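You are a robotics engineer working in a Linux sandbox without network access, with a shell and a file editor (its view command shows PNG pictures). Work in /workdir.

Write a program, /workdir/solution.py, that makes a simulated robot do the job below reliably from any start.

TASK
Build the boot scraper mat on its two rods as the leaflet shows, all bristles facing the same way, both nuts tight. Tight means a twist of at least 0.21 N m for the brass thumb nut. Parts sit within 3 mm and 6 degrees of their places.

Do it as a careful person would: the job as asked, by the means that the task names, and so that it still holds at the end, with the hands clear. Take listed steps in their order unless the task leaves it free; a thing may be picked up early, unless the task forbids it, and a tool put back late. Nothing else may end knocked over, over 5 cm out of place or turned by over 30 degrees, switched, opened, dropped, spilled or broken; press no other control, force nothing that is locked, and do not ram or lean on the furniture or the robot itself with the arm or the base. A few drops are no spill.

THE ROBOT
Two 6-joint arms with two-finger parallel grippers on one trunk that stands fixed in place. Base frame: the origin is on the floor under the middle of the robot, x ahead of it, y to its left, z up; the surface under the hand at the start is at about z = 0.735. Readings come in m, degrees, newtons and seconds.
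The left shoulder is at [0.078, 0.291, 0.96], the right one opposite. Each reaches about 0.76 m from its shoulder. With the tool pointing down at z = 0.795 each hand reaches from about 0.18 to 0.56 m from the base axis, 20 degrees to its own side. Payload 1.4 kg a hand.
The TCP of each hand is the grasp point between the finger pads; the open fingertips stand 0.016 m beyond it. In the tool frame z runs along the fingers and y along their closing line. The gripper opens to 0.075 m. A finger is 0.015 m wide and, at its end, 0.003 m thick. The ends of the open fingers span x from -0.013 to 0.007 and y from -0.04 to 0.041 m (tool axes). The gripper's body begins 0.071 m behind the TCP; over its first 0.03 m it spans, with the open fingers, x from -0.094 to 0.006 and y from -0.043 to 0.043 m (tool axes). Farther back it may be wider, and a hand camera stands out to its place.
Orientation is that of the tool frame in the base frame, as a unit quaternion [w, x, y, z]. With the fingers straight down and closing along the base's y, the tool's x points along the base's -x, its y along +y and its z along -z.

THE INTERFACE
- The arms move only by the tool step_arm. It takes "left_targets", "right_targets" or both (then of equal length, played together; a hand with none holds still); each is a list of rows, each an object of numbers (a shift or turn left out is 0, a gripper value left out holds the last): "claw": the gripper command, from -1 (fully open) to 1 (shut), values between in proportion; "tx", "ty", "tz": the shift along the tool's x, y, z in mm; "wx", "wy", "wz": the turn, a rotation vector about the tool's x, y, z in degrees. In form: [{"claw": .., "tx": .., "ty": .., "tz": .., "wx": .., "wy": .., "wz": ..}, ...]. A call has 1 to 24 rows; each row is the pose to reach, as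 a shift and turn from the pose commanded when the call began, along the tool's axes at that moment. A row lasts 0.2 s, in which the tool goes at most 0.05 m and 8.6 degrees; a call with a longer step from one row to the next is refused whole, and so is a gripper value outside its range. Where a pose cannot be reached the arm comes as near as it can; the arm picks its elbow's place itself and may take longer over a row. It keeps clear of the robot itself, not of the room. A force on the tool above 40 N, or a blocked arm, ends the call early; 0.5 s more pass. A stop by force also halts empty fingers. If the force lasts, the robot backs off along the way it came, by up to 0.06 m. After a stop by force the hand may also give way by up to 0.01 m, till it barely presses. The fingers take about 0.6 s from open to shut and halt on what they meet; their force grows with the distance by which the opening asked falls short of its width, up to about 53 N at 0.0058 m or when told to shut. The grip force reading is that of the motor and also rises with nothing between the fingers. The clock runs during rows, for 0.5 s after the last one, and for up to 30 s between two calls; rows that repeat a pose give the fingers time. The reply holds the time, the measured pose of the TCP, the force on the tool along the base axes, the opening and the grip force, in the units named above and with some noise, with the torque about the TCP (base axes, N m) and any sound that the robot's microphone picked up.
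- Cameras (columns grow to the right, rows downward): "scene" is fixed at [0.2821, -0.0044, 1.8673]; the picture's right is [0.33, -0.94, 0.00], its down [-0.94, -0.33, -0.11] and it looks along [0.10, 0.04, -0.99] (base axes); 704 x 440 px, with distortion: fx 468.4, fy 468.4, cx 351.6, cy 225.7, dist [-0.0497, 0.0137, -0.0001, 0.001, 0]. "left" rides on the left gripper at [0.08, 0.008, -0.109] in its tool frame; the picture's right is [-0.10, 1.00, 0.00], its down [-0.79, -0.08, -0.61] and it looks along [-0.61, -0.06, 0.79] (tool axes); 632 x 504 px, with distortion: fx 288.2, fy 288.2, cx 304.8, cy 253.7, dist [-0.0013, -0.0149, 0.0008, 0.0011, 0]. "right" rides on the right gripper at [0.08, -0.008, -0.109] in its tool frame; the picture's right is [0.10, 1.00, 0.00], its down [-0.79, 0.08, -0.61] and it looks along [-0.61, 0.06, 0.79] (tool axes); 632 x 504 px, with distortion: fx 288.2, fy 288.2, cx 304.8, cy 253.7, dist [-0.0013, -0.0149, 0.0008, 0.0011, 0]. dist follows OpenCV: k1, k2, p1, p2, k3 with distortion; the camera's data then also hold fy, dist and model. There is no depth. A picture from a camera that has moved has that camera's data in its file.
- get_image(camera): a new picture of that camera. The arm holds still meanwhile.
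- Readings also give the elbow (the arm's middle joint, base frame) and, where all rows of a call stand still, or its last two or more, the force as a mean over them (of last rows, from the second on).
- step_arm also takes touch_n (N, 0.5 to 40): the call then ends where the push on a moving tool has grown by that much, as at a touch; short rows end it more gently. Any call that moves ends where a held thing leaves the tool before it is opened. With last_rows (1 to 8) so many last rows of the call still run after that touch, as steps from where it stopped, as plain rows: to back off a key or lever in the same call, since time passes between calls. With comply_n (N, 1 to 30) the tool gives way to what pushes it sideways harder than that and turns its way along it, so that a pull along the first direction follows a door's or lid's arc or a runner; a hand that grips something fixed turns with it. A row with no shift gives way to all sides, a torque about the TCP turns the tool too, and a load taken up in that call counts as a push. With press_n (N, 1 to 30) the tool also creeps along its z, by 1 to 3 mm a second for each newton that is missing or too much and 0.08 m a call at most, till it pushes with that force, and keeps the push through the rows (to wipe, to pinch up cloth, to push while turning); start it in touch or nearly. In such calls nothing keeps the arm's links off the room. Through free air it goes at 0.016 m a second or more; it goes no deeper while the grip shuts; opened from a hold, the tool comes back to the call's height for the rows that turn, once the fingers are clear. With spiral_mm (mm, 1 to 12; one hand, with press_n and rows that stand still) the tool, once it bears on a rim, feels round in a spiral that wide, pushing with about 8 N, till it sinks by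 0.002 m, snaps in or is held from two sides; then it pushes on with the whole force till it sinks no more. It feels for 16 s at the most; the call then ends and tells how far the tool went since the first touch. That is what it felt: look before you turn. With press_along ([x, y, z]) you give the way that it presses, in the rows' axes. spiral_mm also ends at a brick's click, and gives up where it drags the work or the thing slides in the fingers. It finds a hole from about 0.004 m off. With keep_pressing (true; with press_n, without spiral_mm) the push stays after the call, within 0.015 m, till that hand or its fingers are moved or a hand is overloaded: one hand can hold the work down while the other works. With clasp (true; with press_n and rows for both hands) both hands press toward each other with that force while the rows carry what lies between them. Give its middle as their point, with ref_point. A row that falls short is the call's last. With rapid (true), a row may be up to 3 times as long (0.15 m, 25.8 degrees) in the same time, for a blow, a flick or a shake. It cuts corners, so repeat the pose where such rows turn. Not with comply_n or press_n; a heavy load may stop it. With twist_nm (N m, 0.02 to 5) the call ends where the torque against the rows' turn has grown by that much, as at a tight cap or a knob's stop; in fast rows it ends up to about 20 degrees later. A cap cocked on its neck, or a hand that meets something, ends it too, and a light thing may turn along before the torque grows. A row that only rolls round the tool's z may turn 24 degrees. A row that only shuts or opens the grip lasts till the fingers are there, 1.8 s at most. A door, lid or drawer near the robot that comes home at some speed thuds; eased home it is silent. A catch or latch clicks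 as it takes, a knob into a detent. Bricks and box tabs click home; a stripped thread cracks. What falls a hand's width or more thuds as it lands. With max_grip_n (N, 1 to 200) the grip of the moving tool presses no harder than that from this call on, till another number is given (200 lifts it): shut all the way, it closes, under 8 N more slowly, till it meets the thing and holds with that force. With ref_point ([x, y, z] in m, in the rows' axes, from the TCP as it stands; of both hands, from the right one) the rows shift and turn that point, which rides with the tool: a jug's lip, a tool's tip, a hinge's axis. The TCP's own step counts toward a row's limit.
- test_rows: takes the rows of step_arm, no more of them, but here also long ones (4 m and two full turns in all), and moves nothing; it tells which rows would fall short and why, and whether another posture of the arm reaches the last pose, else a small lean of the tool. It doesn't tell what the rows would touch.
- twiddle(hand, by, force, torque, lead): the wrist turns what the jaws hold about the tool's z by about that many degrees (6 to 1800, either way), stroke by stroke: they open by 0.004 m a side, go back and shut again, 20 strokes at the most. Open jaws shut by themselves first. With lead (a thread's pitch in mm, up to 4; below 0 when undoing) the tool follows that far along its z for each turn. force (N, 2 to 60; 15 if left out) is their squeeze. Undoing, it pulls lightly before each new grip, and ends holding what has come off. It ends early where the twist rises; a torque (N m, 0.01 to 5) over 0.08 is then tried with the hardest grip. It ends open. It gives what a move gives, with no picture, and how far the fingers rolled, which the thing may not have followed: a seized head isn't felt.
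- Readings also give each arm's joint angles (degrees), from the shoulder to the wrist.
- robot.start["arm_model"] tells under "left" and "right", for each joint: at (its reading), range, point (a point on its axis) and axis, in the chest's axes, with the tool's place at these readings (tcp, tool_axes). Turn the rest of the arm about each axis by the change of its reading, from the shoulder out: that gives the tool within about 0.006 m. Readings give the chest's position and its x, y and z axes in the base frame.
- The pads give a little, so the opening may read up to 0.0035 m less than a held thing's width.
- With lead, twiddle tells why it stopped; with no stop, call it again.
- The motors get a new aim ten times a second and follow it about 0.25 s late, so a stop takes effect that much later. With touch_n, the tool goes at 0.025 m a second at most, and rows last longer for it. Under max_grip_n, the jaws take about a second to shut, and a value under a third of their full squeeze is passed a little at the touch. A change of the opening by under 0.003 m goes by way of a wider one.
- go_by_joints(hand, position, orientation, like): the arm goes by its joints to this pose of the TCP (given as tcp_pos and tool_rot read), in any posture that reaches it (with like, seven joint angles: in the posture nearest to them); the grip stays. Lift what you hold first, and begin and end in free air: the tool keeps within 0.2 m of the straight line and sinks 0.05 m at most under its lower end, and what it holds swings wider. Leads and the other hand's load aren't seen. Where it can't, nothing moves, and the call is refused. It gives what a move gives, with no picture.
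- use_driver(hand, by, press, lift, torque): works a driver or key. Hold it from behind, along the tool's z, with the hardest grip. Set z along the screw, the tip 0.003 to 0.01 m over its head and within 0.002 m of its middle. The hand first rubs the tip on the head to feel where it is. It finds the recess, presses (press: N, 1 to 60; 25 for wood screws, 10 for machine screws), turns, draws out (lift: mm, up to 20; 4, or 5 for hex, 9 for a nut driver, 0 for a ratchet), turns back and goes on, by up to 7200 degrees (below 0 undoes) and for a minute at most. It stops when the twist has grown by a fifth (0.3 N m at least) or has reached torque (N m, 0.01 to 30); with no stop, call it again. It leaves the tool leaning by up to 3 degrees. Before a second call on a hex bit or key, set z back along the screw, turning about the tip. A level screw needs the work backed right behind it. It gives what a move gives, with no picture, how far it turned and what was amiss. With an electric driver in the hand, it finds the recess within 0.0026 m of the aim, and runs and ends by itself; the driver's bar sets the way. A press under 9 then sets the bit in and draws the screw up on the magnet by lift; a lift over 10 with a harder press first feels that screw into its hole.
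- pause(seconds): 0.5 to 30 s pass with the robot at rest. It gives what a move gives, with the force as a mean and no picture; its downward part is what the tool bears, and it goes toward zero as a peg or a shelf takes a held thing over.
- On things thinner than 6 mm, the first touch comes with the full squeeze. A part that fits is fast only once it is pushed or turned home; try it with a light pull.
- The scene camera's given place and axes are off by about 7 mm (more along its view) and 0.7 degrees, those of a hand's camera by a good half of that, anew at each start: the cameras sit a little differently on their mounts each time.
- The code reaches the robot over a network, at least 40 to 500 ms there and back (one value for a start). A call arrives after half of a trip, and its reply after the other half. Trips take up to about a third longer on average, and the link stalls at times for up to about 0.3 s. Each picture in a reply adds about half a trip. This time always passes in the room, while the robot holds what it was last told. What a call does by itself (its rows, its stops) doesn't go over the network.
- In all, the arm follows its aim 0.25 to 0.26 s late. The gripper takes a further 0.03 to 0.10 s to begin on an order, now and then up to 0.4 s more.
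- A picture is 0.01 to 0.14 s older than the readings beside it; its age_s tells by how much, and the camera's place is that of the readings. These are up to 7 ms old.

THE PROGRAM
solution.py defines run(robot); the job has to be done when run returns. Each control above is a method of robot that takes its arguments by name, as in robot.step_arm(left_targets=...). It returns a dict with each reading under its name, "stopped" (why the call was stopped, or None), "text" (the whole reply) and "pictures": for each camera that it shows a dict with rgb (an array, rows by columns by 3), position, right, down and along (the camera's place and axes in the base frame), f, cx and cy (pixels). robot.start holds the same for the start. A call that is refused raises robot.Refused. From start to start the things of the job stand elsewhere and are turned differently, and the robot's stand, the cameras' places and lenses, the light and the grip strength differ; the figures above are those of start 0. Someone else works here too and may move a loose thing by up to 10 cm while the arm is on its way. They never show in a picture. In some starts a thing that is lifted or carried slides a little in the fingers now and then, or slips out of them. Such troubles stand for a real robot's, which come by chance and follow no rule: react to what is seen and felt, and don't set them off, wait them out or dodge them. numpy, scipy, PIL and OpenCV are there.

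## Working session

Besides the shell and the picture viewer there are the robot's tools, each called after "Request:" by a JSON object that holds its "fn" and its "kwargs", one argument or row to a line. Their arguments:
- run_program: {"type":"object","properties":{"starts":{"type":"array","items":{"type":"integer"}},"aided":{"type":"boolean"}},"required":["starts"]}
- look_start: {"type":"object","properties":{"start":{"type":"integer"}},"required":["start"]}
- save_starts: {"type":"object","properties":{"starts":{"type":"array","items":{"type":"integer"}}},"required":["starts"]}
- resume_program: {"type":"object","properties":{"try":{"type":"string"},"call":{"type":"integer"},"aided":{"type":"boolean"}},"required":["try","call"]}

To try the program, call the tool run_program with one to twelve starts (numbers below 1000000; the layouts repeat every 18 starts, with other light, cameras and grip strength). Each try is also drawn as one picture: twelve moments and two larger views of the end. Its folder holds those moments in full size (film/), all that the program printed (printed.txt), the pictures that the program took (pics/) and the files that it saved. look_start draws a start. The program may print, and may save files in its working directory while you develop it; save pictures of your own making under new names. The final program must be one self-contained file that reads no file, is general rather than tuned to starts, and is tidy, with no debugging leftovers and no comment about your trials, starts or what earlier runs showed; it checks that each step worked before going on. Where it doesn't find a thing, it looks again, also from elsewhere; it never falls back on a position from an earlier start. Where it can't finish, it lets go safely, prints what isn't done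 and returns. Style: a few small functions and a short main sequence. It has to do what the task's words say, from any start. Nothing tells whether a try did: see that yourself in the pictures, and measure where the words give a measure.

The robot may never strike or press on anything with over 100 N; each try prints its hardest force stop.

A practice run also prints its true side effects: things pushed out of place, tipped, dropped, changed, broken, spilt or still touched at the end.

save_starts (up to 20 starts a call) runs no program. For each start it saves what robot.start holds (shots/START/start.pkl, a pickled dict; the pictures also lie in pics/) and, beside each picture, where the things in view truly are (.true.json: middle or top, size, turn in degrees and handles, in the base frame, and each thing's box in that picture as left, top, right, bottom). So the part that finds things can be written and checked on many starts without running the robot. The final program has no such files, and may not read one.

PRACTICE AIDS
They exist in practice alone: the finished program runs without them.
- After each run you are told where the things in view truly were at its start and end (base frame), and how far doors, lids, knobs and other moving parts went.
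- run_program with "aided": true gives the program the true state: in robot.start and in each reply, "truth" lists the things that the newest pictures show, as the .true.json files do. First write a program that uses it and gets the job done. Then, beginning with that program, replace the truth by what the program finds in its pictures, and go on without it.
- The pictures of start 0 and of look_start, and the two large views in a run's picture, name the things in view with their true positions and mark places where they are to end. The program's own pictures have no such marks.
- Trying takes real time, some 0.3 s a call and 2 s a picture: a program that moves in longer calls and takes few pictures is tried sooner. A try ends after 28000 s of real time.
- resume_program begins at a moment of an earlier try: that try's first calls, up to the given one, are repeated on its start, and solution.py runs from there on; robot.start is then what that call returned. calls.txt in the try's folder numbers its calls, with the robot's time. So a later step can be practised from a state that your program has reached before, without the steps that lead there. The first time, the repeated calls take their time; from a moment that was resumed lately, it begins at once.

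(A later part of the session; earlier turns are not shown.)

```bash
cd /workdir && ls && wc -l src/*.py && cat tmp/mk.sh tmp/z1.py tmp/lg.sh && free -m
```

```text
__pycache__
pics
runs
shots
solution.py
src
src_run012
start0
tmp
  269 src/a_base.py
   65 src/a_debug.py
  285 src/b_view.py
  108 src/c_model.py
  104 src/d_parts.py
  121 src/e_arm.py
  190 src/f_cell.py
   63 src/g_survey.py
  183 src/h_pick.py
  199 src/i_thread.py
   84 src/j_long.py
   72 src/k_nut.py
  121 src/m_main.py
 1864 total
#!/bin/bash
cd /workdir; cat src/[a-y]*.py "$@" > solution.py && python3 -m py_compile solution.py && wc -l solution.py


def run(robot):
    cell, todo = Cell(COUNTED(robot)), list(seats())
    try:
        take_stock(cell, calibrate(cell))
        persist(cell, rescue_small_parts)
        build(cell, todo)
    except Failed as failure:
        print('Not done:', failure, len(todo))
    leave(cell)
    print('end', STATE['calls'], round(STATE['t']), round(time.time() - STATE['t0']))
#!/bin/bash
# lg.sh run from to [pattern]
awk -v a=$2 -v b=$3 '{n=substr($1,2)+0} n>=a && n<=b' /workdir/runs/$1/debug.txt | grep -E "${4:-.}" | grep -v "${5:- show }" | sed -e 's/ c[0-9]*\]/]/' -e 's/  */ /g' -e "s/{'max_grip_n': \([0-9]*\)}/g\1/" | cut -c1-${W:-150}
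               total        used        free      shared  buff/cache   available
Mem:            3984         333        3053          13         837        3651
Swap:              0           0           0
```

```bash
cd /workdir && cat src/a_base.py src/a_debug.py src/b_view.py
```

```text
"""Builds the boot scraper mat on its two rods.

Places are 4x4 poses in the fixture's frame: the origin lies on the board under the middle of the
base slat, x points away from the robot, y to its left, z up. Lengths are metres, angles degrees.
"""
from collections import namedtuple
from copy import copy
from itertools import product

import cv2
import numpy as np
from numpy.linalg import inv, norm
from scipy.linalg import block_diag
from scipy.optimize import linprog
from scipy.spatial.transform import Rotation

RNG = np.random.default_rng(0)


class Failed(Exception):
    """A step did not work."""


class Lost(Failed):
    """A part is not where it was thought to be."""


# ---------------------------------------------------------------- poses

def shift(x=0.0, y=0.0, z=0.0):
    pose = np.eye(4)
    pose[:3, 3] = x, y, z
    return pose


def turn(axis, degrees):
    """Turns about axis 0, 1 or 2: one pose for each angle given."""
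    angle = np.radians(degrees)
    pose = np.tile(np.eye(4), np.shape(angle) + (1, 1))
    i, j = (axis + 1) % 3, (axis + 2) % 3
    pose[..., i, i] = pose[..., j, j] = np.cos(angle)
    pose[..., j, i], pose[..., i, j] = np.sin(angle), -np.sin(angle)
    return pose


def to_pose(step):
    """Poses from steps: a shift, then a rotation vector."""
    steps = np.array(step, float).reshape(-1, 6)
    poses = np.tile(np.eye(4), (len(steps), 1, 1))
    poses[:, :3, :3], poses[:, :3, 3] = Rotation.from_rotvec(steps[:, 3:], degrees=True).as_matrix(), steps[:, :3]
    return poses.reshape(np.shape(step)[:-1] + (4, 4))


def to_step(pose):
    turns = Rotation.from_matrix(pose[..., :3, :3].reshape(-1, 3, 3)).as_rotvec(degrees=True)
    return np.concatenate([pose[..., :3, 3], turns.reshape(pose.shape[:-2] + (3,))], -1)


def place(pose, points):
    return points @ np.swapaxes(pose[..., :3, :3], -1, -2) + pose[..., None, :3, 3]


def unit(vectors):
    return vectors / (norm(vectors, axis=-1, keepdims=True) + 1e-12)


def heading(pose):
    return np.degrees(np.arctan2(pose[1, 0], pose[0, 0]))


def pointing(yaw, lean):
    """The tool pointing down, leant forward by lean and turned by yaw; its fingers close level."""
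    return turn(2, yaw) @ turn(1, 180.0 - np.asarray(lean))


# ---------------------------------------------------------------- shapes

Box = namedtuple('Box', 'middle half colour')
Round = namedtuple('Round', 'middle radius half colour')
Ridge = namedtuple('Ridge', 'corners outward colour')

TABLE_Z, BOARD_LEVEL = -0.012, 0.747
ROD_Y, ROD_RADIUS, ROD_TOP = 0.095, 0.0039, 0.216
BASE_TOP = 0.018
BOARD = Box((-0.038, 0.0005, TABLE_Z / 2), (0.1665, 0.3985, -TABLE_Z / 2), 'board')
BASE = Box((0, 0, 0.0086), (0.0179, 0.1347, 0.0086), 'dark')
RAILS = [Box((side * 0.0255, 0, 0.007), (0.0069, 0.0945, 0.007), 'light') for side in (1, -1)]
STOPS = [Box((0, side * 0.1424, 0.007), (0.0128, 0.0064, 0.007), 'light') for side in (1, -1)]
RODS = [Round((0, side * ROD_Y, 0.117), ROD_RADIUS, 0.0985, 'any') for side in (1, -1)]
PEGS = [Round((x, 0.142, 0.006), 0.0068, 0.006, 'light') for x in (-0.155, -0.09)]

Outline = namedtuple('Outline', 'points outward weight colour')


def box_outline(box, eye):
    """The edges of a box that show from eye; its rims weigh more than its creases."""
    half, eye = np.array(box.half), eye - box.middle
    for axis, *signs in product(range(3), (1, -1), (1, -1)):
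        across = [(axis + 1) % 3, (axis + 2) % 3]
        facing = signs * eye[across] > half[across]
        if facing.any():
            count = int(np.clip(half[axis] / 0.005, 2, 30))
            points = np.zeros((count, 3))
            points[:, across] = signs * half[across]
            points[:, axis] = np.linspace(-1, 1, count) * (half[axis] - 0.003)
            outward = unit(np.cross(np.eye(3)[axis], points - eye))
            outward *= np.sign((outward * (points - points * np.eye(3)[axis])).sum(1))[:, None]
            foot = axis != 2 and points[0, 2] < 0
            faint = foot or facing.all() or box.colour == 'coir'
            yield points + box.middle, outward, 0.4 if faint else 1.0, '' if facing.all() else box.colour


def round_outline(body, eye):
    """The rims and flanks of an upright cylinder that show from eye; with no height it is a hole's mouth."""
    eye = eye - body.middle
    angles = np.linspace(0, 2 * np.pi, 32 if body.radius > 0.008 else 16, endpoint=False)
    radial = np.c_[np.cos(angles), np.sin(angles), 0 * angles]
    near = radial @ eye > body.radius
    for end in (1, -1) if body.half else (1,):
        points = radial * body.radius + [0, 0, end * body.half]
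        outward = unit(np.cross(np.cross([0, 0, 1], radial), points - eye))
        open_end = end * eye[2] > body.half
        outward *= np.sign(outward @ [0, 0, end] * ~np.bool_(open_end) + (outward * radial).sum(1) * open_end)[:, None]
        rim = (near != open_end) if body.half else np.full(len(near), open_end)
        yield points[rim] + body.middle, outward[rim], 1.0, body.colour
        if open_end and body.half > 0.004 and body.radius > 0.008:
            yield points[near] + body.middle, outward[near], 0.4, ''
    if body.half > 0.002 and norm(eye[:2]) > body.radius:
        heights = np.linspace(-1, 1, int(np.clip(body.half / 0.0012, 3, 50))) * (body.half - 0.0015)
        for side in (1, -1):
            angle = np.arctan2(eye[1], eye[0]) + side * np.arccos(body.radius / norm(eye[:2]))
            outward = np.tile([np.cos(angle), np.sin(angle), 0], (len(heights), 1))
            yield outward * body.radius + np.outer(heights, [0, 0, 1]) + body.middle, outward, 1.0, body.colour


def ridge_outline(ridge, eye):
    """A chain of straight edges that always shows."""
    for start, end in zip(ridge.corners, ridge.corners[1:]):
        points = np.linspace(start, end, int(norm(np.subtract(end, start)) / 0.002) + 2)
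        outward = unit(np.cross(np.subtract(end, start), points - eye))
        yield points, outward * np.sign(outward @ ridge.outward)[:, None], 1.0, ridge.colour


def outline(shape, eye):
    """Points along the edges of a shape (a list of boxes, rounds and ridges), seen from eye in its own frame."""
    tracers = {Box: box_outline, Round: round_outline, Ridge: ridge_outline}
    edges = [edge for body in shape for edge in tracers[type(body)](body, eye)]
    counts = [len(edge[0]) for edge in edges]
    points, outward, weight, colour = zip(*edges)
    return Outline(np.vstack(points), np.vstack(outward), np.repeat(weight, counts), np.repeat(colour, counts))


def blocks_of(shape, pose=np.eye(4)):
    """A shape's solid bodies, each as a pose, half sizes and a radius by which it is wider all round."""
    return [(pose @ shift(*body.middle), np.array(body.half), 0.0) if isinstance(body, Box) else
            (pose @ shift(*body.middle), np.array([0, 0, body.half]), body.radius)
            for body in shape if not isinstance(body, Ridge) and body.half]


def gap_to_blocks(balls, blocks):
    """For each set of balls, the least distance to the blocks, up to 0.06 m."""
    flat = balls.reshape(-1, 4)
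    gaps = np.full(len(flat), 0.06)
    low, high = flat[:, :3].T - flat[:, 3] - 0.06, flat[:, :3].T + flat[:, 3] + 0.06
    for pose, half, radius in blocks:
        reach = abs(pose[:3, :3]) @ half + radius
        near = np.flatnonzero(low[2] < pose[2, 3] + reach[2])
        for axis in (0, 1):
            near = near[(low[axis, near] < pose[axis, 3] + reach[axis]) & (high[axis, near] > pose[axis, 3] - reach[axis])]
        x, y, z = np.maximum(abs((flat[near, :3] - pose[:3, 3]) @ pose[:3, :3]) - half, 0).T
        gaps[near] = np.minimum(gaps[near], np.hypot(np.maximum(np.hypot(x, y) - radius, 0), z) - flat[near, 3])
    return gaps.reshape(balls.shape[:-1]).min(-1)


def gap_to_balls(balls, others):
    """For each set of balls, the least distance to the other balls."""
    balls, others = balls.astype(np.float32), others.astype(np.float32)
    squares = (balls[..., :3] ** 2).sum(-1)[..., None] + (others[..., :3] ** 2).sum(-1)[..., None, :]
    apart = np.sqrt(abs(squares - 2 * balls[..., :3] @ np.swapaxes(others[..., :3], -1, -2)))
    return ((apart - others[..., None, :, 3]).min(-1) - balls[..., 3]).min(-1)


def place_balls(pose, balls):
    centres = place(pose, balls[:, :3])
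    return np.concatenate([centres, np.broadcast_to(balls[:, 3:], centres.shape[:-1] + (1,))], -1)


# ---------------------------------------------------------------- the arm's build

READ_ZERO = np.array([0, 0, 90, 0, 90, 0])
READ_RANGE = np.array([[-148, -70, 22, -88, 2, -118], [173, 118, 175, 88, 178, 118]])
UPPER_ARM, FOREARM, WRIST = 0.264, (0.245, 0.06), 0.074
FLANGE = turn(1, 90) @ shift(0.044, 0, 0.1664)
FINGERTIP, FULL_OPENING = 0.016, 0.075
LINKS = ((2, shift()), (1, shift(0.02)), (1, shift(z=UPPER_ARM)), (1, shift(FOREARM[0], 0, FOREARM[1])),
         (2, shift(WRIST)), (0, shift()))


def link_frames(joints):
    """The frames of the six links and of the tool, from the foot of the arm."""
    frames, pose = [], np.eye(4)
    for k, (axis, offset) in enumerate(LINKS):
        pose = pose @ offset @ turn(axis, joints[..., k])
        frames.append(pose)
    return frames + [pose @ FLANGE]


def solve_joints(tool):
    """The joint angles, elbow up, for tool poses from the foot of the arm; NaN where out of reach."""
    hand = tool @ inv(FLANGE)
    swing = np.degrees(np.arctan2(hand[..., 1, 3], hand[..., 0, 3]))
    hand = turn(2, -swing) @ hand
    pitch = np.arctan2(-hand[..., 2, 0], hand[..., 0, 0])
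    out, up = hand[..., 0, 3] - 0.02 - WRIST * np.cos(pitch), hand[..., 2, 3] + WRIST * np.sin(pitch)
    forearm = np.hypot(*FOREARM)
    bend = (out ** 2 + up ** 2 - UPPER_ARM ** 2 - forearm ** 2) / (2 * UPPER_ARM * forearm)
    bend = np.arccos(np.where(abs(bend) < 1, bend, np.nan))
    shoulder = np.degrees(np.arctan2(out, up) - np.arctan2(forearm * np.sin(bend), UPPER_ARM + forearm * np.cos(bend)))
    elbow = np.degrees(bend + np.arctan2(FOREARM[1], FOREARM[0])) - 90
    wrist = (np.degrees(pitch) - shoulder - elbow + 180) % 360 - 180
    yaw = np.degrees(np.arcsin(np.clip(hand[..., 1, 0], -1, 1)))
    rolled = turn(2, -yaw) @ turn(1, -np.degrees(pitch)) @ hand
    roll = np.degrees(np.arctan2(rolled[..., 2, 1], rolled[..., 1, 1]))
    return np.stack([swing, shoulder, elbow, wrist, yaw, roll], -1)


def gravity_torques(joints):
    """Roughly what the arm's own weight puts on each joint, in N m."""
    frames = link_frames(joints)
    masses = ((1, (0, 0, 0.13), 1.5), (2, (0.12, 0, 0.05), 1.0), (3, (0.05, 0, 0.02), 0.5), (5, (0.05, 0, 0), 1.0))
    torques = np.zeros(np.shape(joints))
    for (k, (axis, _)), (link, centre, mass) in product(enumerate(LINKS), masses):
        if link >= k:
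            lever = (frames[link] @ np.r_[centre, 1])[..., :3] - frames[k][..., :3, 3]
            torques[..., k] += (np.cross(lever, [0, 0, -9.8 * mass]) * frames[k][..., :3, axis]).sum(-1)
    return torques


def beads(start, end, radius, count=None):
    """Balls (x, y, z, radius) in a row."""
    count = count or int(norm(np.subtract(end, start)) / (1.2 * radius)) + 2
    return np.c_[np.linspace(start, end, count), np.full(count, radius)]


def hand_balls(opening):
    """Balls that fill the gripper and its camera, in the tool's frame."""
    balls = [beads((-0.044, 0, -0.105), (-0.044, 0, -0.19), 0.031), beads((-0.01, 0, -0.118), (0.07, 0, -0.118), 0.007),
             beads((0.087, 0, -0.118), (0.087, 0, -0.118), 0.018, 1), beads((-0.082, -0.01, -0.095), (-0.082, 0.01, -0.095), 0.016)]
    balls += [beads((-0.084, y, -0.073), (-0.005, y, -0.073), 0.014) for y in (-0.031, -0.01, 0.01, 0.031)]
    rows = ((0.0145, -0.005, 0.0015), (0.011, -0.009, 0.002), (0.006, -0.014, 0.0025), (0, -0.02, 0.003),
            (-0.008, -0.028, 0.0038), (-0.018, -0.038, 0.005), (-0.031, -0.053, 0.008), (-0.048, -0.096, 0.0125))
    for side, (z, back, radius) in product((1, -1), rows):
        y = side * (opening / 2 + radius)
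        balls.append(beads((back + radius, y, z), (0.007 - radius, y, z), radius, 5 if z > -0.005 else 6))
    return np.vstack(balls)


LINK_BALLS = {1: beads((0, 0, 0.035), (0, 0, UPPER_ARM), 0.042, 7),
              2: np.vstack([beads((0, 0, 0), (0.04, 0, 0.05), 0.048), beads((0.08, 0, 0.06), (0.245, 0, 0.06), 0.038)]),
              3: np.vstack([beads((0, 0, 0), (0.03, 0, 0.02), 0.04), beads((WRIST, 0, 0.05), (WRIST, 0, 0.07), 0.034)])}


def finger_edges(opening):
    """The rims of the two fingers as the hand's own camera sees them, in the tool's frame."""
    outer = np.array([(7, 2.3, 12), (7, 5.9, -8), (7, 10.1, -20), (7, 19.7, -45)]) / 1000
    inner = np.array([(-6.3, 0, 14.2), (-16, 0, 4), (-23, 0, -6), (-34.5, 0, -25)]) / 1000
    tip = np.array([(7, 1.6, 13.6), (7, 0.2, 13.6)]) / 1000
    return [Ridge((corners + [0, opening / 2, 0]) * [1, side, 1], np.multiply(outward, [1, side, 1]), 'black')
            for side in (1, -1) for corners, outward in ((outer, (0, 1, 0)), (inner, (0, -1, 0)), (tip, (0, 0, 1)))]


import pickle, time, os
np.set_printoptions(suppress=True, linewidth=220, precision=4, legacy='1.25')
LOGF = open('debug.txt', 'w') if __name__ != 'dev' else None
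SENDS = open('sends.pkl', 'wb') if __name__ != 'dev' else None
STATE = dict(t=0, n=0, calls=0, t0=time.time())
MM = np.array([1e3, 1e3, 1e3, 1, 1, 1])
def STEP(pose): return (to_step(pose) * MM).round(1)
def DEBUG(*a):
    if LOGF is not None or STATE.get('loud'): print('[%d %.0fs c%.0f]' % (STATE['calls'], STATE['t'], time.process_time()), *a, file=LOGF, flush=True)
def TRACE(arm, batch, options, reply):
    if LOGF is None: return
    STATE['t'] = reply['t']
    extra = [l for l in reply['text'].split('\n') if not l.startswith(('t:', 'left_', 'right_', 'chest', 'left joints allow', 'right joints allow'))]
    DEBUG('   send', arm.name[0], len(batch), options or '', 'err', ((link_frames(arm.read)[-1] - link_frames(batch[-1])[-1])[:3, 3] * 1e3).round(1),
          'F', reply[arm.name + '_contact_force'], 'M', reply[arm.name + '_moment'], 'w', arm.opening, reply['stopped'] or '', *extra)
    pickle.dump((STATE['calls'], arm.name, np.array(batch), arm.read, arm.joints, options, {k: v for k, v in reply.items() if k not in ('pictures', 'truth')}, arm.load and arm.load.kind.name), SENDS); SENDS.flush()
def SHOW(tag, views, shape, pose, zoom=None):
    if LOGF is None: return
    STATE['n'] += 1; ims = []
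    for view in views:
        k = 1.5 if zoom is None else 4
        im = cv2.resize(view.picture['rgb'], None, fx=k, fy=k, interpolation=cv2.INTER_CUBIC)
        for u, v in (view.project(place(pose, view.edges(shape, pose)[0].points)) + .5) * k - .5:
            cv2.circle(im, (int(round(u * 16)), int(round(v * 16))), 14 if zoom is None or zoom < .1 else 30, (0, 255, 0), -1, cv2.LINE_AA, 4)
        if zoom is not None:
            u, v = np.clip(view.project(pose[:3, 3]) * k, 0, im.shape[1::-1]).astype(int); r = int(np.clip(zoom * k * 288 / norm(view.eye - pose[:3, 3]), 20, 1200))
            im = cv2.warpAffine(im, np.array([[1., 0, r - u], [0, 1, r - v]]), (2 * r, 2 * r))
< truncated lines 299-350 >
...((rgb + 3) / (white + 3)).astype(np.float32)
    light, red, yellow = tone[..., 1], tone[..., 0] - tone[..., 1], tone[..., 1] - tone[..., 2]
    wood, golden = ramp(red, 0.12, 0.2) * ramp(red, 0.75, 0.6), yellow - red
    return {'board': ramp(red, 0.17, 0.09) * ramp(light, -0.75, -0.3) * ramp(yellow, -0.12, -0.03) * ramp(yellow, 0.25, 0.13),
            'dark': wood * ramp(golden, 0.05, -0.04) * ramp(light, -0.25, -0.5),
            'light': wood * ramp(golden, -0.04, 0.03) * ramp(golden, 0.25, 0.15) * ramp(light, -1.4, -1.0),
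            'coir': wood * ramp(golden, 0.12, 0.22) * ramp(golden, 0.7, 0.5),
            'brass': ramp(golden, 0.4, 0.6),
            'black': ramp(red, 0.22, 0.12) * ramp(yellow, 0.3, 0.15) * ramp(light, -0.75, -1.1)}


def given_pose(picture):
    pose = shift(*picture['position'])
    pose[:3, :3] = Rotation.from_matrix(np.c_[picture['right'], picture['down'], picture['along']]).as_matrix()
    return pose


class View:
    """A picture, the pose of its camera, how far things may seem off in it, and what hides them: balls and blocks."""

    def __init__(self, picture, pose, white=None, balls=np.zeros((0, 4)), blocks=()):
        self.picture, self.pose, self.balls, self.blocks = picture, pose, balls, list(blocks)
        self.spread = EXACT
        self.rgb = cv2.GaussianBlur(picture['rgb'].astype(np.float32), (0, 0), 0.6)
        self.white = self.board_colour() if white is None else white
        self.maps = colour_maps(cv2.GaussianBlur(self.rgb, (0, 0), 0.7), self.white)

    def board_colour(self):
        """The board is the brighter part of what shows where it should lie."""
        points = RNG.uniform((-0.18, -0.3, 0), (0.1, 0.3, 0), (3000, 3))
        colours = self.sample(self.rgb, self.project(points[None, self.sees(points) | (np.arange(3000) == 0)]))[0]
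        return np.median(colours[colours[:, 1] >= np.percentile(colours[:, 1], 50)], axis=0)

    def but(self, **changes):
        view = copy(self)
        vars(view).update(changes)
        return view

    def behind(self, blocks):
        return self.but(blocks=self.blocks + blocks)

    def corrected(self, fit, floor):
        """The view as it is known after a fit of fixed things; that is no better than floor."""
        return self.but(pose=inv(fit.pose) @ self.pose, spread=widened(fit.spread, doubt(floor, floor, 100 * floor, 100 * floor)))

    @property
    def eye(self):
        return self.pose[:3, 3]

    def project(self, points):
        local = (points - self.eye) @ self.pose[:3, :3]
        depth = np.maximum(local[..., 2], 1e-3)
        x, y = local[..., 0] / depth, local[..., 1] / depth
        lens = self.picture
        k1, k2, p1, p2, k3 = lens['dist']
        r2 = np.minimum(x * x + y * y, 2.8)
        bulge = 1 + r2 * (k1 + r2 * (k2 + r2 * k3))
        return np.stack([lens['f'] * (x * bulge + 2 * p1 * x * y + p2 * (r2 + 2 * x * x)) + lens['cx'],
                         lens['fy'] * (y * bulge + 2 * p2 * x * y + p1 * (r2 + 2 * y * y)) + lens['cy']], -1)

    def sample(self, image, pixels, smooth=cv2.INTER_LINEAR):
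        if not pixels.size:
            return np.zeros(pixels.shape[:-1] + image.shape[2:], np.float32)
        return cv2.remap(image, pixels.astype(np.float32), None, smooth, borderMode=cv2.BORDER_REPLICATE)

    def framed(self, points, border=4):
        pixels = self.project(points)
        inside = (pixels > border) & (pixels < np.array(self.rgb.shape[1::-1]) - border)
        return inside.all(-1) & ((points - self.eye) @ self.pose[:3, 2] > 0.02)

    def sees(self, points, blocks=()):
        return self.framed(points) & ~hidden(self.eye, points, self.balls, self.blocks + list(blocks))

    def edges(self, shape, pose):
        """The part of a shape's outline that shows, and the size of a pixel at each of its points."""
        edge = outline(shape, (inv(pose) @ self.pose)[:3, 3])
        points = place(pose, edge.points)
        shown = self.sees(points, blocks_of(shape, pose))
        return Outline(*(field[shown] for field in edge)), norm(points[shown] - self.eye, axis=1) / self.picture['f']

    def contrast(self, edge, pixel, poses, width):
        """For each pose, how well the outline parts the shape's colours from their surroundings."""
        reach = edge.outward * (pixel * width)[:, None]
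        inner, outer = (self.project(place(poses, edge.points + side * reach)) for side in (-1, 1))
        score = np.zeros(inner.shape[:-1], np.float32)
        for colour in set(edge.colour) - {''}:
            own = edge.colour == colour
            image = cv2.GaussianBlur(self.maps.get(colour, self.rgb), (0, 0), width / 2)
            step = self.sample(image, inner[:, own]) - self.sample(image, outer[:, own])
            score[:, own] = step if colour in self.maps else np.tanh(norm(step, axis=-1) / 40)
        return score @ edge.weight

    def foresee(self, shape, pose, spread):
        """What would be left of a doubt about a shape's pose after fitting it to this view."""
        edge, pixel = self.edges(shape, pose)
        slopes = np.c_[edge.outward, np.radians(np.cross(edge.points, edge.outward))] * (edge.weight / pixel / EDGE_NOISE)[:, None]
        return np.linalg.cholesky(inv(slopes.T @ slopes + inv(spread @ spread.T)))

    def trace(self, points, outward, span):
        """The sharpest change of colour near each outline point: its pixel, its normal, whether it is clear."""
        pixels = self.project(points)
        normal = unit(self.project(points + 1e-4 * outward) - pixels)
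        offsets = np.arange(-span - 1, span + 1.1, 0.5)
        line = pixels[:, None] + normal[:, None] * offsets[:, None]
        along = (normal[:, ::-1] * [1, -1])[:, None]
        profile = sum(self.sample(self.rgb, line + k * along, cv2.INTER_CUBIC) for k in (-1, 0, 1)) / 3
        slope = norm(profile[:, 2:] - profile[:, :-2], axis=2)
        peaks = slope[:, 1:-1] * (slope[:, 1:-1] >= np.maximum(slope[:, :-2], slope[:, 2:]))
        best = (peaks * np.exp(-(offsets[2:-2] / span) ** 2)).argmax(1)
        before, top, after = (slope[np.arange(len(best)), best + k] for k in range(3))
        offset = offsets[best + 2] + np.clip(0.25 * (before - after) / np.minimum(before - 2 * top + after, -1e-6), -0.5, 0.5)
        return pixels + normal * offset[:, None], normal, peaks[np.arange(len(best)), best] > 5


def hidden(eye, points, balls, blocks):
    """Whether a ball or a block lies between the eye and each point."""
    rays, lengths = unit(points - eye), norm(points - eye, axis=1)
    centres = balls[:, :3] - eye
    ahead = rays @ centres.T
    depth = (balls[:, 3] * 1.1 + 0.001) ** 2 - (centres ** 2).sum(1) + ahead ** 2
    ball = (depth > 0) & (ahead > 0) & (ahead - np.sqrt(abs(depth)) < lengths[:, None])
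    covered = (ball & (norm(centres, axis=1) > balls[:, 3] + 0.02)).any(1)
    for pose, half, radius in blocks:
        start, local = (eye - pose[:3, 3]) @ pose[:3, :3], rays @ pose[:3, :3] + 1e-9
        near, far = np.sort([(side * (half + [radius, radius, 0] - 0.0004) - start) / local for side in (1, -1)], 0)
        near, far = near.max(1), far.min(1)
        if radius:
            level = (local[:, :2] ** 2).sum(1)
            nearest = -local[:, :2] @ start[:2] / level
            chord = np.sqrt(np.maximum(nearest ** 2 - (start[:2] @ start[:2] - (radius - 0.0004) ** 2) / level, 0))
            near, far = np.maximum(near, nearest - chord), np.minimum(far, nearest + chord)
        covered |= (near < np.minimum(far, lengths - 0.001)) & (far > 0)
    return covered


def doubt(across, up, tilt, yaw):
    """How far a pose may be off: a matrix that turns unit noise into steps."""
    return np.diag([across, across, up, tilt, tilt, yaw]) + 1e-6 * np.eye(6)


def widened(*spreads):
    """The sum of several doubts about the same pose."""
    return np.linalg.cholesky(sum(spread @ spread.T for spread in spreads))


def narrowed(spread, other):
    """What is left of two doubts about the same pose."""
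    return inv(np.linalg.cholesky(inv(spread @ spread.T) + inv(other @ other.T))).T


def carried(pose, spread):
    """A doubt about the fixture's frame, as it tells on a pose in that frame."""
    return to_step(inv(pose) @ to_pose(1e-3 * spread.T) @ pose).T / 1e-3


def search(views, shape, pose, spread, widths, lead=0.0, tries=200):
    """Finds a shape's pose within about spread by trying ever nearer ones; lead scatters where it begins."""
    best, scatter = lead * RNG.normal(size=spread.shape[1]), np.eye(spread.shape[1])
    for width in widths:
        seen = [(view, *view.edges(shape, pose @ to_pose(spread @ best))) for view in views]
        for _ in range(3):
            steps = np.vstack([best, RNG.multivariate_normal(best, scatter, tries)])
            poses = pose @ to_pose(steps @ spread.T)
            scores = sum(view.contrast(edge, pixel, poses, width) for view, edge, pixel in seen) - 0.5 * (steps ** 2).sum(1)
            good = steps[np.argsort(-scores)[:tries // 12]]
            best, scatter = good[0], (good - good[0]).T @ (good - good[0]) / len(good) + 0.15 * scatter
    return pose @ to_pose(spread @ best)


class Fit(namedtuple('Fit', 'pose spread shown met contrast slopes misses')):
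    """A shape laid on pictures: for each one, how much outline shows, how much of it met an edge, and the step in
    colour across it. The misses that are left, with their slopes, hold for a fit to a single picture."""

    @property
    def support(self):
        return self.met.sum() / (self.shown.sum() + 1)

    @property
    def merit(self):
        return self.support * self.contrast


NUDGE = np.array([1e-5] * 3 + [1e-3] * 3)
NUDGES = to_pose(np.vstack([np.zeros(6), np.diag(NUDGE)]))


def misses_of(view, pose, edge, pixels, normal, clear, span):
    """By how many pixels an outline misses the traced edges, and those misses and their slopes, weighted."""
    miss = ((view.project(place(pose @ NUDGES, edge.points)) - pixels) * normal).sum(-1)
    trust = edge.weight * clear / np.sqrt(1 + (miss[0] / (0.25 * span)) ** 2) / EDGE_NOISE
    return np.where(clear, miss[0], np.inf), miss[0] * trust, ((miss[1:] - miss[0]) * trust).T / NUDGE


def refine(views, shape, prior, spread, pose=None, spans=(2.5, 2, 1.5)):
    """Lays a shape's outline on the edges in the pictures, keeping it within about spread of the prior pose."""
    pose = prior if pose is None else pose
    stiffness = inv(np.linalg.cholesky(spread @ spread.T))
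    drifts, count = np.zeros((len(views), 6)), len(views)
    levers = [carried(pose, view.spread) for view in views]

    def seeming():
        return [pose @ to_pose(lever @ drift) for lever, drift in zip(levers, drifts)]

    for span in spans:
        edges = [view.edges(shape, seen) for view, seen in zip(views, seeming())]
        traces = [view.trace(place(seen, edge.points), edge.outward @ seen[:3, :3].T, span)
                  for view, seen, (edge, _) in zip(views, seeming(), edges)]
        for _ in range(4):
            plain, misses, slopes = zip(*(misses_of(view, seen, edge, *trace, span)
                                          for view, seen, (edge, _), trace in zip(views, seeming(), edges, traces)))
            system = np.block([[np.vstack(slopes), block_diag(*map(np.dot, slopes, levers))],
                               [block_diag(stiffness, np.eye(6 * count))]])
            step = np.linalg.lstsq(system, -np.hstack([*misses, stiffness @ to_step(inv(prior) @ pose), *drifts]), rcond=None)[0]
            pose, drifts = pose @ to_pose(step[:6]), drifts + step[6:].reshape(-1, 6)
    shown = np.array([edge.weight.sum() for edge, _ in edges])
    met = np.array([edge.weight @ (abs(miss) < 0.8) for (edge, _), miss in zip(edges, plain)])
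    contrast = sum(view.contrast(*edge, seen[None], 2)[0] for view, edge, seen in zip(views, edges, seeming()))
    contrast /= sum(edge.weight[edge.colour != ''].sum() for edge, _ in edges) + 1
    basis, brief = np.linalg.qr(np.vstack([slopes[0], np.zeros((6, 6))]))
    return Fit(pose, np.linalg.cholesky(inv(system.T @ system)[:6, :6]), shown, met, contrast, brief,
               basis[:-6].T @ (misses[0] + slopes[0] @ step[:6]))


def locate(views, shape, prior, spread, widths, attempts, near=None):
    """The best fit of several searches; it ends early once two of them agree on a good one."""
    fits = [refine(views, shape, prior, spread, spans=(4, 3, 2, 1.5))]
    for attempt in range(attempts):
        found = search(views, shape, prior, spread if near is None else near, widths, lead=0.8 * (attempt % 2))
        fits = sorted(fits + [refine(views, shape, prior, spread, found)], key=lambda fit: -fit.merit)
        if fits[1].support > 0.72 and fits[1].merit > 0.94 * fits[0].merit:
            break
    return fits[0]


CELL = 0.0025
GROUND = np.stack(np.meshgrid(np.arange(-0.38, 0.24, CELL), np.arange(-0.7, 0.7, CELL), 0.01, indexing='ij'), -1)[:, :, 0]


def top_view(views):
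    """The views' colour maps laid on the board's plane and blended, the nearer and steeper ones counting more."""
    plan, total = {}, 1e-3
    for view in views:
        coarse = GROUND[2::4, 2::4]
        rays = view.eye - coarse
        worth = view.sees(coarse.reshape(-1, 3)).reshape(coarse.shape[:2]) * rays[..., 2] ** 2 / norm(rays, axis=2) ** 4
        worth = cv2.resize(cv2.erode(worth, np.ones((2, 2))), GROUND.shape[1::-1]).astype(np.float32)
        pixels, total = view.project(GROUND), total + worth
        plan = {colour: plan.get(colour, 0) + worth * view.sample(image, pixels) for colour, image in view.maps.items()}
    return {colour: image / total for colour, image in plan.items()}


def likely_places(plan, shape, yaws, count):
    """The poses at which the top view looks most like the shape."""
    size = int(max(norm(pose[:2, 3]) + norm(half[:2]) + radius for pose, half, radius in blocks_of(shape)) / CELL) + 9
    window = np.stack(np.meshgrid(*[np.arange(-size, size + 1) * CELL] * 2, 0, indexing='ij'), -1)[:, :, 0]
    scores = []
    for yaw in yaws:
        gaps = {}
        for body in (body for body in shape if body.half):
            (pose, half, radius), = blocks_of([body], turn(2, yaw))
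            gap = norm(np.maximum(abs(place(inv(pose), window)) - half, 0)[..., :2], axis=2) - radius
            gaps[body.colour] = np.minimum(gaps.get(body.colour, 1), gap)
        nearest = np.min(list(gaps.values()), axis=0)
        rim = (nearest > 0.006) & (nearest < 0.018)
        scores.append(sum(cv2.filter2D(plan[colour], -1, (gap <= 0) / (gap <= 0).sum() - rim / rim.sum())
                          for colour, gap in gaps.items()) / len(gaps))
    best, which = np.max(scores, axis=0), np.argmax(scores, axis=0)
    peaks = np.argwhere((best == cv2.dilate(best, np.ones((9, 9)))) & (best > 0.1))
    peaks = sorted(map(tuple, peaks), key=lambda peak: -best[peak])[:count]
    return [shift(*GROUND[peak][:2]) @ turn(2, yaws[which[peak]]) for peak in peaks]
```

```bash
cd /workdir && cat src/c_model.py src/d_parts.py src/g_survey.py
```

```text
# ---------------------------------------------------------------- where an arm truly is

Sighting = namedtuple('Sighting', 'read camera slopes misses')

OFFSETS, FLEX, MOUNT, STAND = (slice(k, k + 6) for k in range(0, 24, 6))
USUAL_FLEX = np.array([0, 0.08, -0.05, 0.33, 0.5, 0])
JOINT_PLAY = np.array([0.08, 0.1, 0.1, 0.12, 0.12, 0.15])


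def read_pose(reply, name):
    pose = shift(*reply[name + '_tcp_pos'])
    pose[:3, :3] = Rotation.from_quat(np.roll(reply[name + '_tool_rot'], -1)).as_matrix()
    return pose


class Model:
    """Tells an arm's true poses from its readings, and learns that from sightings of the fixture.

    Its terms are the joints' offsets, their flex under gravity, the camera's mount and the fixture's stand."""

    def __init__(self, name, start):
        self.side = 1 if name == 'left' else -1
        self.foot = shift(0.06, 0.3 * self.side, 0.96)
        self.lens = self.given_lens = inv(read_pose(start, name)) @ given_pose(start['pictures'][name])
        self.fixture = shift(0.45, 0, BOARD_LEVEL)
        self.terms, self.sightings = np.zeros(24), []
        self.prior = np.diag([1, 1, 1, 2, 2.5, 3.5] + [0.01, 0.06, 0.12, 0.25, 0.5, 0.5] + [0.0] * 12)
        self.prior[MOUNT, MOUNT], self.prior[STAND, STAND] = doubt(0.003, 0.006, 0.35, 0.35), doubt(0.03, 0.002, 0.05, 1)
        self.spread = self.prior

    @property
    def base(self):
        """The robot's base frame in the fixture's frame."""
        return inv(self.fixture @ to_pose(self.terms[STAND]))

    @property
    def stand(self):
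        """The foot of the arm in the fixture's frame."""
        return self.base @ self.foot

    @property
    def mount(self):
        """The camera in the tool's frame."""
        return self.lens @ to_pose(self.terms[MOUNT])

    def error(self, joints, terms=None):
        """How far the true joint angles lie from the read ones."""
        terms = self.terms if terms is None else terms
        return terms[..., OFFSETS] + (terms[..., FLEX] + USUAL_FLEX) * gravity_torques(joints)

    def reading(self, joints):
        return joints - self.error(joints - self.error(joints))

    def tool(self, joints):
        return self.stand @ link_frames(joints)[-1]

    def solve(self, tool):
        return solve_joints(inv(self.stand) @ tool)

    def room(self, joints):
        """How many degrees the joints are from the nearest end of their range."""
        read = (joints - self.terms[OFFSETS]) * [-self.side, 1, 1, 1, self.side, -self.side] + READ_ZERO
        return np.nan_to_num(np.minimum(read - READ_RANGE[0], READ_RANGE[1] - read).min(-1), nan=-99)

    def camera(self, read, terms):
        stand = inv(self.fixture @ to_pose(terms[..., STAND])) @ self.foot
        return stand @ link_frames(read + self.error(read, terms))[-1] @ self.lens @ to_pose(terms[..., MOUNT])

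    def expect(self, read):
        """The camera's pose, and how far the fixture may seem off from there: in all, and by the joints' play."""
        poses = self.camera(read, self.terms + np.vstack([np.zeros(24), 1e-3 * np.eye(24)]))
        slopes = to_step(poses[0] @ inv(poses[1:])).T / 1e-3
        play = np.hstack([slopes[:, OFFSETS] * JOINT_PLAY, slopes[:, MOUNT] @ doubt(2e-4, 2e-4, 0.03, 0.03)])
        return poses[0], widened(slopes @ self.spread, play), play

    def learn(self, read, camera, fit):
        """Adds a sighting, given the fit of the fixture as seen from camera."""
        blur = fit.slopes @ self.expect(read)[2]
        weight = inv(np.linalg.cholesky(np.eye(6) + blur @ blur.T))
        self.sightings.append(Sighting(read, inv(fit.pose) @ camera, weight @ fit.slopes, weight @ fit.misses))
        del self.sightings[7:-24]
        self.adjust()

    def learn_mount(self, pictures):
        """Finds how the camera sits from where the open fingers show in its pictures."""
        views = [View(picture, self.lens, np.full(3, 140.0)) for picture in pictures]
        spread = to_step(self.lens @ to_pose(1e-3 * self.prior[MOUNT, MOUNT].T) @ inv(self.lens)).T / 1e-3
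        fit = locate(views, finger_edges(FULL_OPENING), np.eye(4), spread, (8, 5, 3, 2), 4)
        DEBUG('mount', round(fit.support, 2), (to_step(inv(self.lens) @ inv(fit.pose) @ self.lens) * 1e3)[:3].round(1), (self.terms[MOUNT] * 1e3)[:3].round(1))
        if fit.support > 0.65:
            self.lens, self.terms[MOUNT] = inv(fit.pose) @ self.lens, 0
            about_tips = inv(self.lens) @ to_pose(1e-3 * doubt(0.0006, 0.0006, 0.35, 0.35)) @ self.lens
            self.prior[MOUNT, MOUNT] = to_step(about_tips).T / 1e-3
            self.adjust()

    def adjust(self):
        """Solves the terms anew from all sightings."""
        seen = Sighting(*map(np.array, zip(*self.sightings)))
        for _ in range(4):
            terms = self.terms + np.vstack([np.zeros(24), 1e-4 * np.eye(24)])
            drift = seen.camera @ inv(self.camera(seen.read, terms[:, None]))
            misses = seen.misses + (seen.slopes @ to_step(drift)[..., None])[..., 0]
            misses = (misses / np.sqrt(1 + (misses[0] ** 2).sum(1, keepdims=True) / 25)).reshape(25, -1)
            system = np.vstack([(misses[1:] - misses[0]).T / 1e-4, inv(self.prior)])
            self.terms = self.terms - np.linalg.lstsq(system, np.r_[misses[0], inv(self.prior) @ self.terms], rcond=None)[0]
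        self.spread = inv(np.linalg.qr(system, 'r'))


# ---------------------------------------------------------------- the parts

Kind = namedtuple('Kind', 'name count shape height width long waist bite sink caught release')

HOLE = 0.0045
SLAT = Kind('slat', 3, [BASE] + [Round((0, y, 0.0174), HOLE, 0, '') for y in (ROD_Y, -ROD_Y)], 0.018, 0.036, True, 0.011, 0.008, 0.016, 0.007, 0.025)
BAR = Kind('bristle bar', 3, [Box((0.0047, 0, 0.011), (0.0133, 0.1346, 0.0109), 'light'),
                              Box((-0.018, 0, 0.0108), (0.0094, 0.1313, 0.0085), 'coir')]
           + [Round((0, y, 0.0219), HOLE, 0, '') for y in (ROD_Y, -ROD_Y)], 0.022, 0.046, True, 0.012, 0.009, 0.018, 0.007, 0.029)
SPACER = Kind('spacer', 8, [Round((0, 0, 0.0078), 0.01175, 0.0074, 'black'), Round((0, 0, 0.0155), HOLE, 0, '')],
              0.016, 0.024, False, 0.0095, 0.007, 0.012, 0.006, 0.04)
WASHER = Kind('washer', 2, [Round((0, 0, 0.001), 0.01175, 0.001, 'any'), Round((0, 0, 0.002), 0.0043, 0, '')],
              0.002, 0.024, False, 0.001, 0.006, 0.007, 0.004, 0.04)
NUT = Kind('nut', 2, [Round((0, 0, 0.0096), 0.0145, 0.005, 'brass'), Round((0, 0, 0.0023), 0.008, 0.0023, 'brass'),
                      Round((0, 0, 0.015), 0.0038, 0, '')], 0.015, 0.0295, False, 0.01, 0.0065, 0.012, 0.002, 0.046)
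KINDS = (BAR, SLAT, SPACER, NUT, WASHER)
CRADLE = [BASE] + RAILS + STOPS


class Part:
    """A part, with its pose: the origin is under its middle, a long part lies along y, bristles to -x."""

    def __init__(self, kind, pose):
        self.kind, self.pose, self.placed = kind, pose, False

    def blocks(self):
        return blocks_of(self.kind.shape, self.pose)

    def holes(self, pose=None):
        """The lower mouths of its holes, as it is or in that pose."""
        return place(self.pose if pose is None else pose, np.array([(0, ROD_Y, 0), (0, -ROD_Y, 0)]) * self.kind.long)

    def at_rods(self):
        return (norm(abs(self.holes()[:, :2]) - (0, ROD_Y), axis=1) < 0.012).all()

    def balls(self):
        """Balls that fill it, in its own frame."""
        if self.kind.long:
            middle = 0.018 - self.kind.width / 2
            return np.vstack([beads((middle + x, -0.125, self.kind.height / 2), (middle + x, 0.125, self.kind.height / 2),
                                    self.kind.height / 2, 14) for x in np.array([-0.5, 0.5]) * (self.kind.width - self.kind.height)])
        radius = min(self.kind.height / 2, 0.006)
        rim = place(turn(2, np.arange(0, 360, 45)), np.array([[self.kind.width / 2 - radius, 0, self.kind.height / 2]]))[:, 0]
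        return np.c_[rim, np.full(8, radius)]


def ground_under(point):
    """The height of what lies under a point: a peg, the board or the table."""
    if min(norm(point[:2] - peg.middle[:2]) for peg in PEGS) < 0.008:
        return 0.012
    return 0.0 if (abs(point[:2] - BOARD.middle[:2]) < BOARD.half[:2]).all() else TABLE_Z


def resting(kind, pose, bias=0.0):
    """The pose with which a part lies at that place; a long one may tip over the board's edge, the sooner for bias."""
    level = shift(*pose[:2, 3]) @ turn(2, heading(pose))
    if not kind.long:
        return shift(z=ground_under(pose[:3, 3])) @ level
    middle, half = kind.shape[0][:2]
    sole = np.array(list(product(np.linspace(-half[0], half[0], 5), np.linspace(-half[1], half[1], 28), [0])))
    ground = [ground_under(point) for point in place(level @ shift(middle[0]), sole)]
    height, across, along = linprog([1, bias, 0], -np.c_[np.ones(len(sole)), sole[:, :2]], np.negative(ground), bounds=(None, None)).x
    return level @ shift(middle[0], 0, height) @ turn(1, -np.degrees(across)) @ turn(0, np.degrees(along)) @ shift(-middle[0])


def fit_lying(views, kind, guess):
    """Fits a part that lies within about a centimetre of the guess; a washer's guess is its peg."""
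    if kind is WASHER:
        return refine(views, kind.shape, guess, doubt(0.0008, 0.0004, 1, 0))
    rough = np.diag([0.008, 0.008, 0.003, 1.5, 3, 3]) if kind.long else doubt(0.008, 0.001, 1, 0)
    fine = np.diag([0.004, 0.004, 0.001, 0.7, 2, 2]) if kind.long else doubt(0.004, 0.0005, 0.5, 0)
    fits = []
    for bias in (-0.006, 0.006, 0, 0):
        if len(fits) < 2 or max(fit.support for fit in fits) < 0.65:
            pose = search(views, kind.shape, resting(kind, guess, bias), rough, (5, 3, 2), 0.3 * len(fits), 150)
            fits.append(refine(views, kind.shape, resting(kind, pose, bias), fine, pose))
    return max(fits, key=lambda fit: fit.merit)


def best_views(views, kind, pose, count):
    """The views that show most of a part."""
    def worth(view):
        edge, pixel = view.edges(kind.shape, pose)
        return (edge.weight / pixel).sum() * (1 + unit(view.eye - pose[:3, 3])[2])
    return sorted(views, key=worth, reverse=True)[:count]


def find_parts(views, kind, count, known):
    """Finds up to count parts of a kind that lie about, apart from the known parts."""
    yaws = np.arange(0, 360 if kind is BAR else 180, 5) if kind.long else [0]
    guesses = [shift(*peg.middle) for peg in PEGS] if kind is WASHER else likely_places(top_view(views), kind.shape, yaws, count + 3)
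    taken = blocks_of(CRADLE) + [block for part in known for block in part.blocks()]
    fits = [fit_lying(best_views(views, kind, resting(kind, guess), 4), kind, resting(kind, guess)) for guess in guesses]
    parts = []
    for fit in sorted(fits, key=lambda fit: -fit.merit):
        part = Part(kind, fit.pose)
        clear = gap_to_blocks(place_balls(part.pose, part.balls()), taken) > -0.45 * min(kind.height, 0.012)
        DEBUG(kind.name, round(fit.merit, 2), round(fit.contrast, 2), round(fit.support, 2), fit.shown.round(), clear, STEP(part.pose))
        if fit.merit > 0.25 and fit.shown.sum() > 20 and clear and len(parts) < count:
            parts.append(part)
            taken += part.blocks()
    return parts


# ---------------------------------------------------------------- getting to know the place

SURVEY_TARGETS = ((0, 0, 0.05), (-0.15, 0.12, 0), (0.06, 0.1, 0), (0, -0.05, 0.1), (-0.05, 0.33, 0), (-0.04, 0.48, 0))


def find_fixture(cell, arm):
    """Looks for the base slat in its cradle, and gives the arm's model its first sighting."""
    home, found = arm.joints, []
    for swing in (0, -15, 20, -30, 40):
        arm.follow(home + [swing * arm.model.side, 0, 0, 0, 0, 0])
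        view = cell.snap(arm)
        spread, view.spread = view.spread, EXACT
        for guess, attempts in zip(likely_places(top_view([view]), CRADLE, np.arange(-12, 13, 3), 3), (20, 4, 4)):
            fit = locate([view], FIXTURE, guess, spread, (14, 8, 4, 2), attempts, narrowed(spread, doubt(0.008, 0.014, 10, 4)))
            DEBUG('fixture', arm.name, round(fit.support, 2), round(fit.contrast, 2), fit.shown.round(), STEP(fit.pose))
            found.append((fit.merit * min(fit.shown[0] / 150, 1), fit, view))
            if found[-1][0] > 0.45:
                break
        merit, fit, view = max(found, key=lambda entry: entry[0], default=(0, None, None))
        if merit > 0.45:
            break
    if merit < 0.3:
        raise Failed('the base slat with its rods was not found')
    SHOW('first', [view], FIXTURE, fit.pose)
    arm.model.fixture = arm.model.fixture @ shift(*fit.pose[:2, 3])
    arm.model.learn(view.taken[2], view.pose, fit)
    arm.white = view.corrected(fit, 0).board_colour()
    return view


def survey(cell):
    """Views of the whole board and the table beside it, from both hands."""
    views = []
    for arm in cell.arms:
        cell.park(arm.other)
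        for x, y, z in SURVEY_TARGETS:
            views += cell.look_down(arm, np.array([x, y * arm.model.side, z]))
    return views


def calibrate(cell):
    """Lifts the hands, learns where both arms truly are, and gives the views taken meanwhile."""
    for arm in cell.arms:
        arm.follow(arm.joints + [0, -10, 0, 0, 0, 0])
    views = [find_fixture(cell, arm) for arm in cell.arms] + survey(cell)
    for arm in cell.arms:
        if len(arm.model.sightings) < 4:
            raise Failed(f'the {arm.name} camera does not see the base slat well enough')
        arm.model.learn_mount([view.picture for view in views if view.taken[0] is arm])
    cell.keep_out = []
    return [cell.fix(cell.view_of(*view.taken), learn=False) for view in views]


def take_stock(cell, views):
    """Replaces the loose parts by those that the views show."""
    cell.parts = [part for part in cell.parts if part.placed or cell.holder(part)]
    for kind in KINDS:
        missing = kind.count - sum(part.kind is kind for part in cell.parts)
        if missing:
            cell.parts += find_parts([view.behind(cell.screens()) for view in views], kind, missing, cell.parts)
    DEBUG('stock', [(kind.name, len(cell.loose(kind))) for kind in KINDS]); VIEWS('stock', views)
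```

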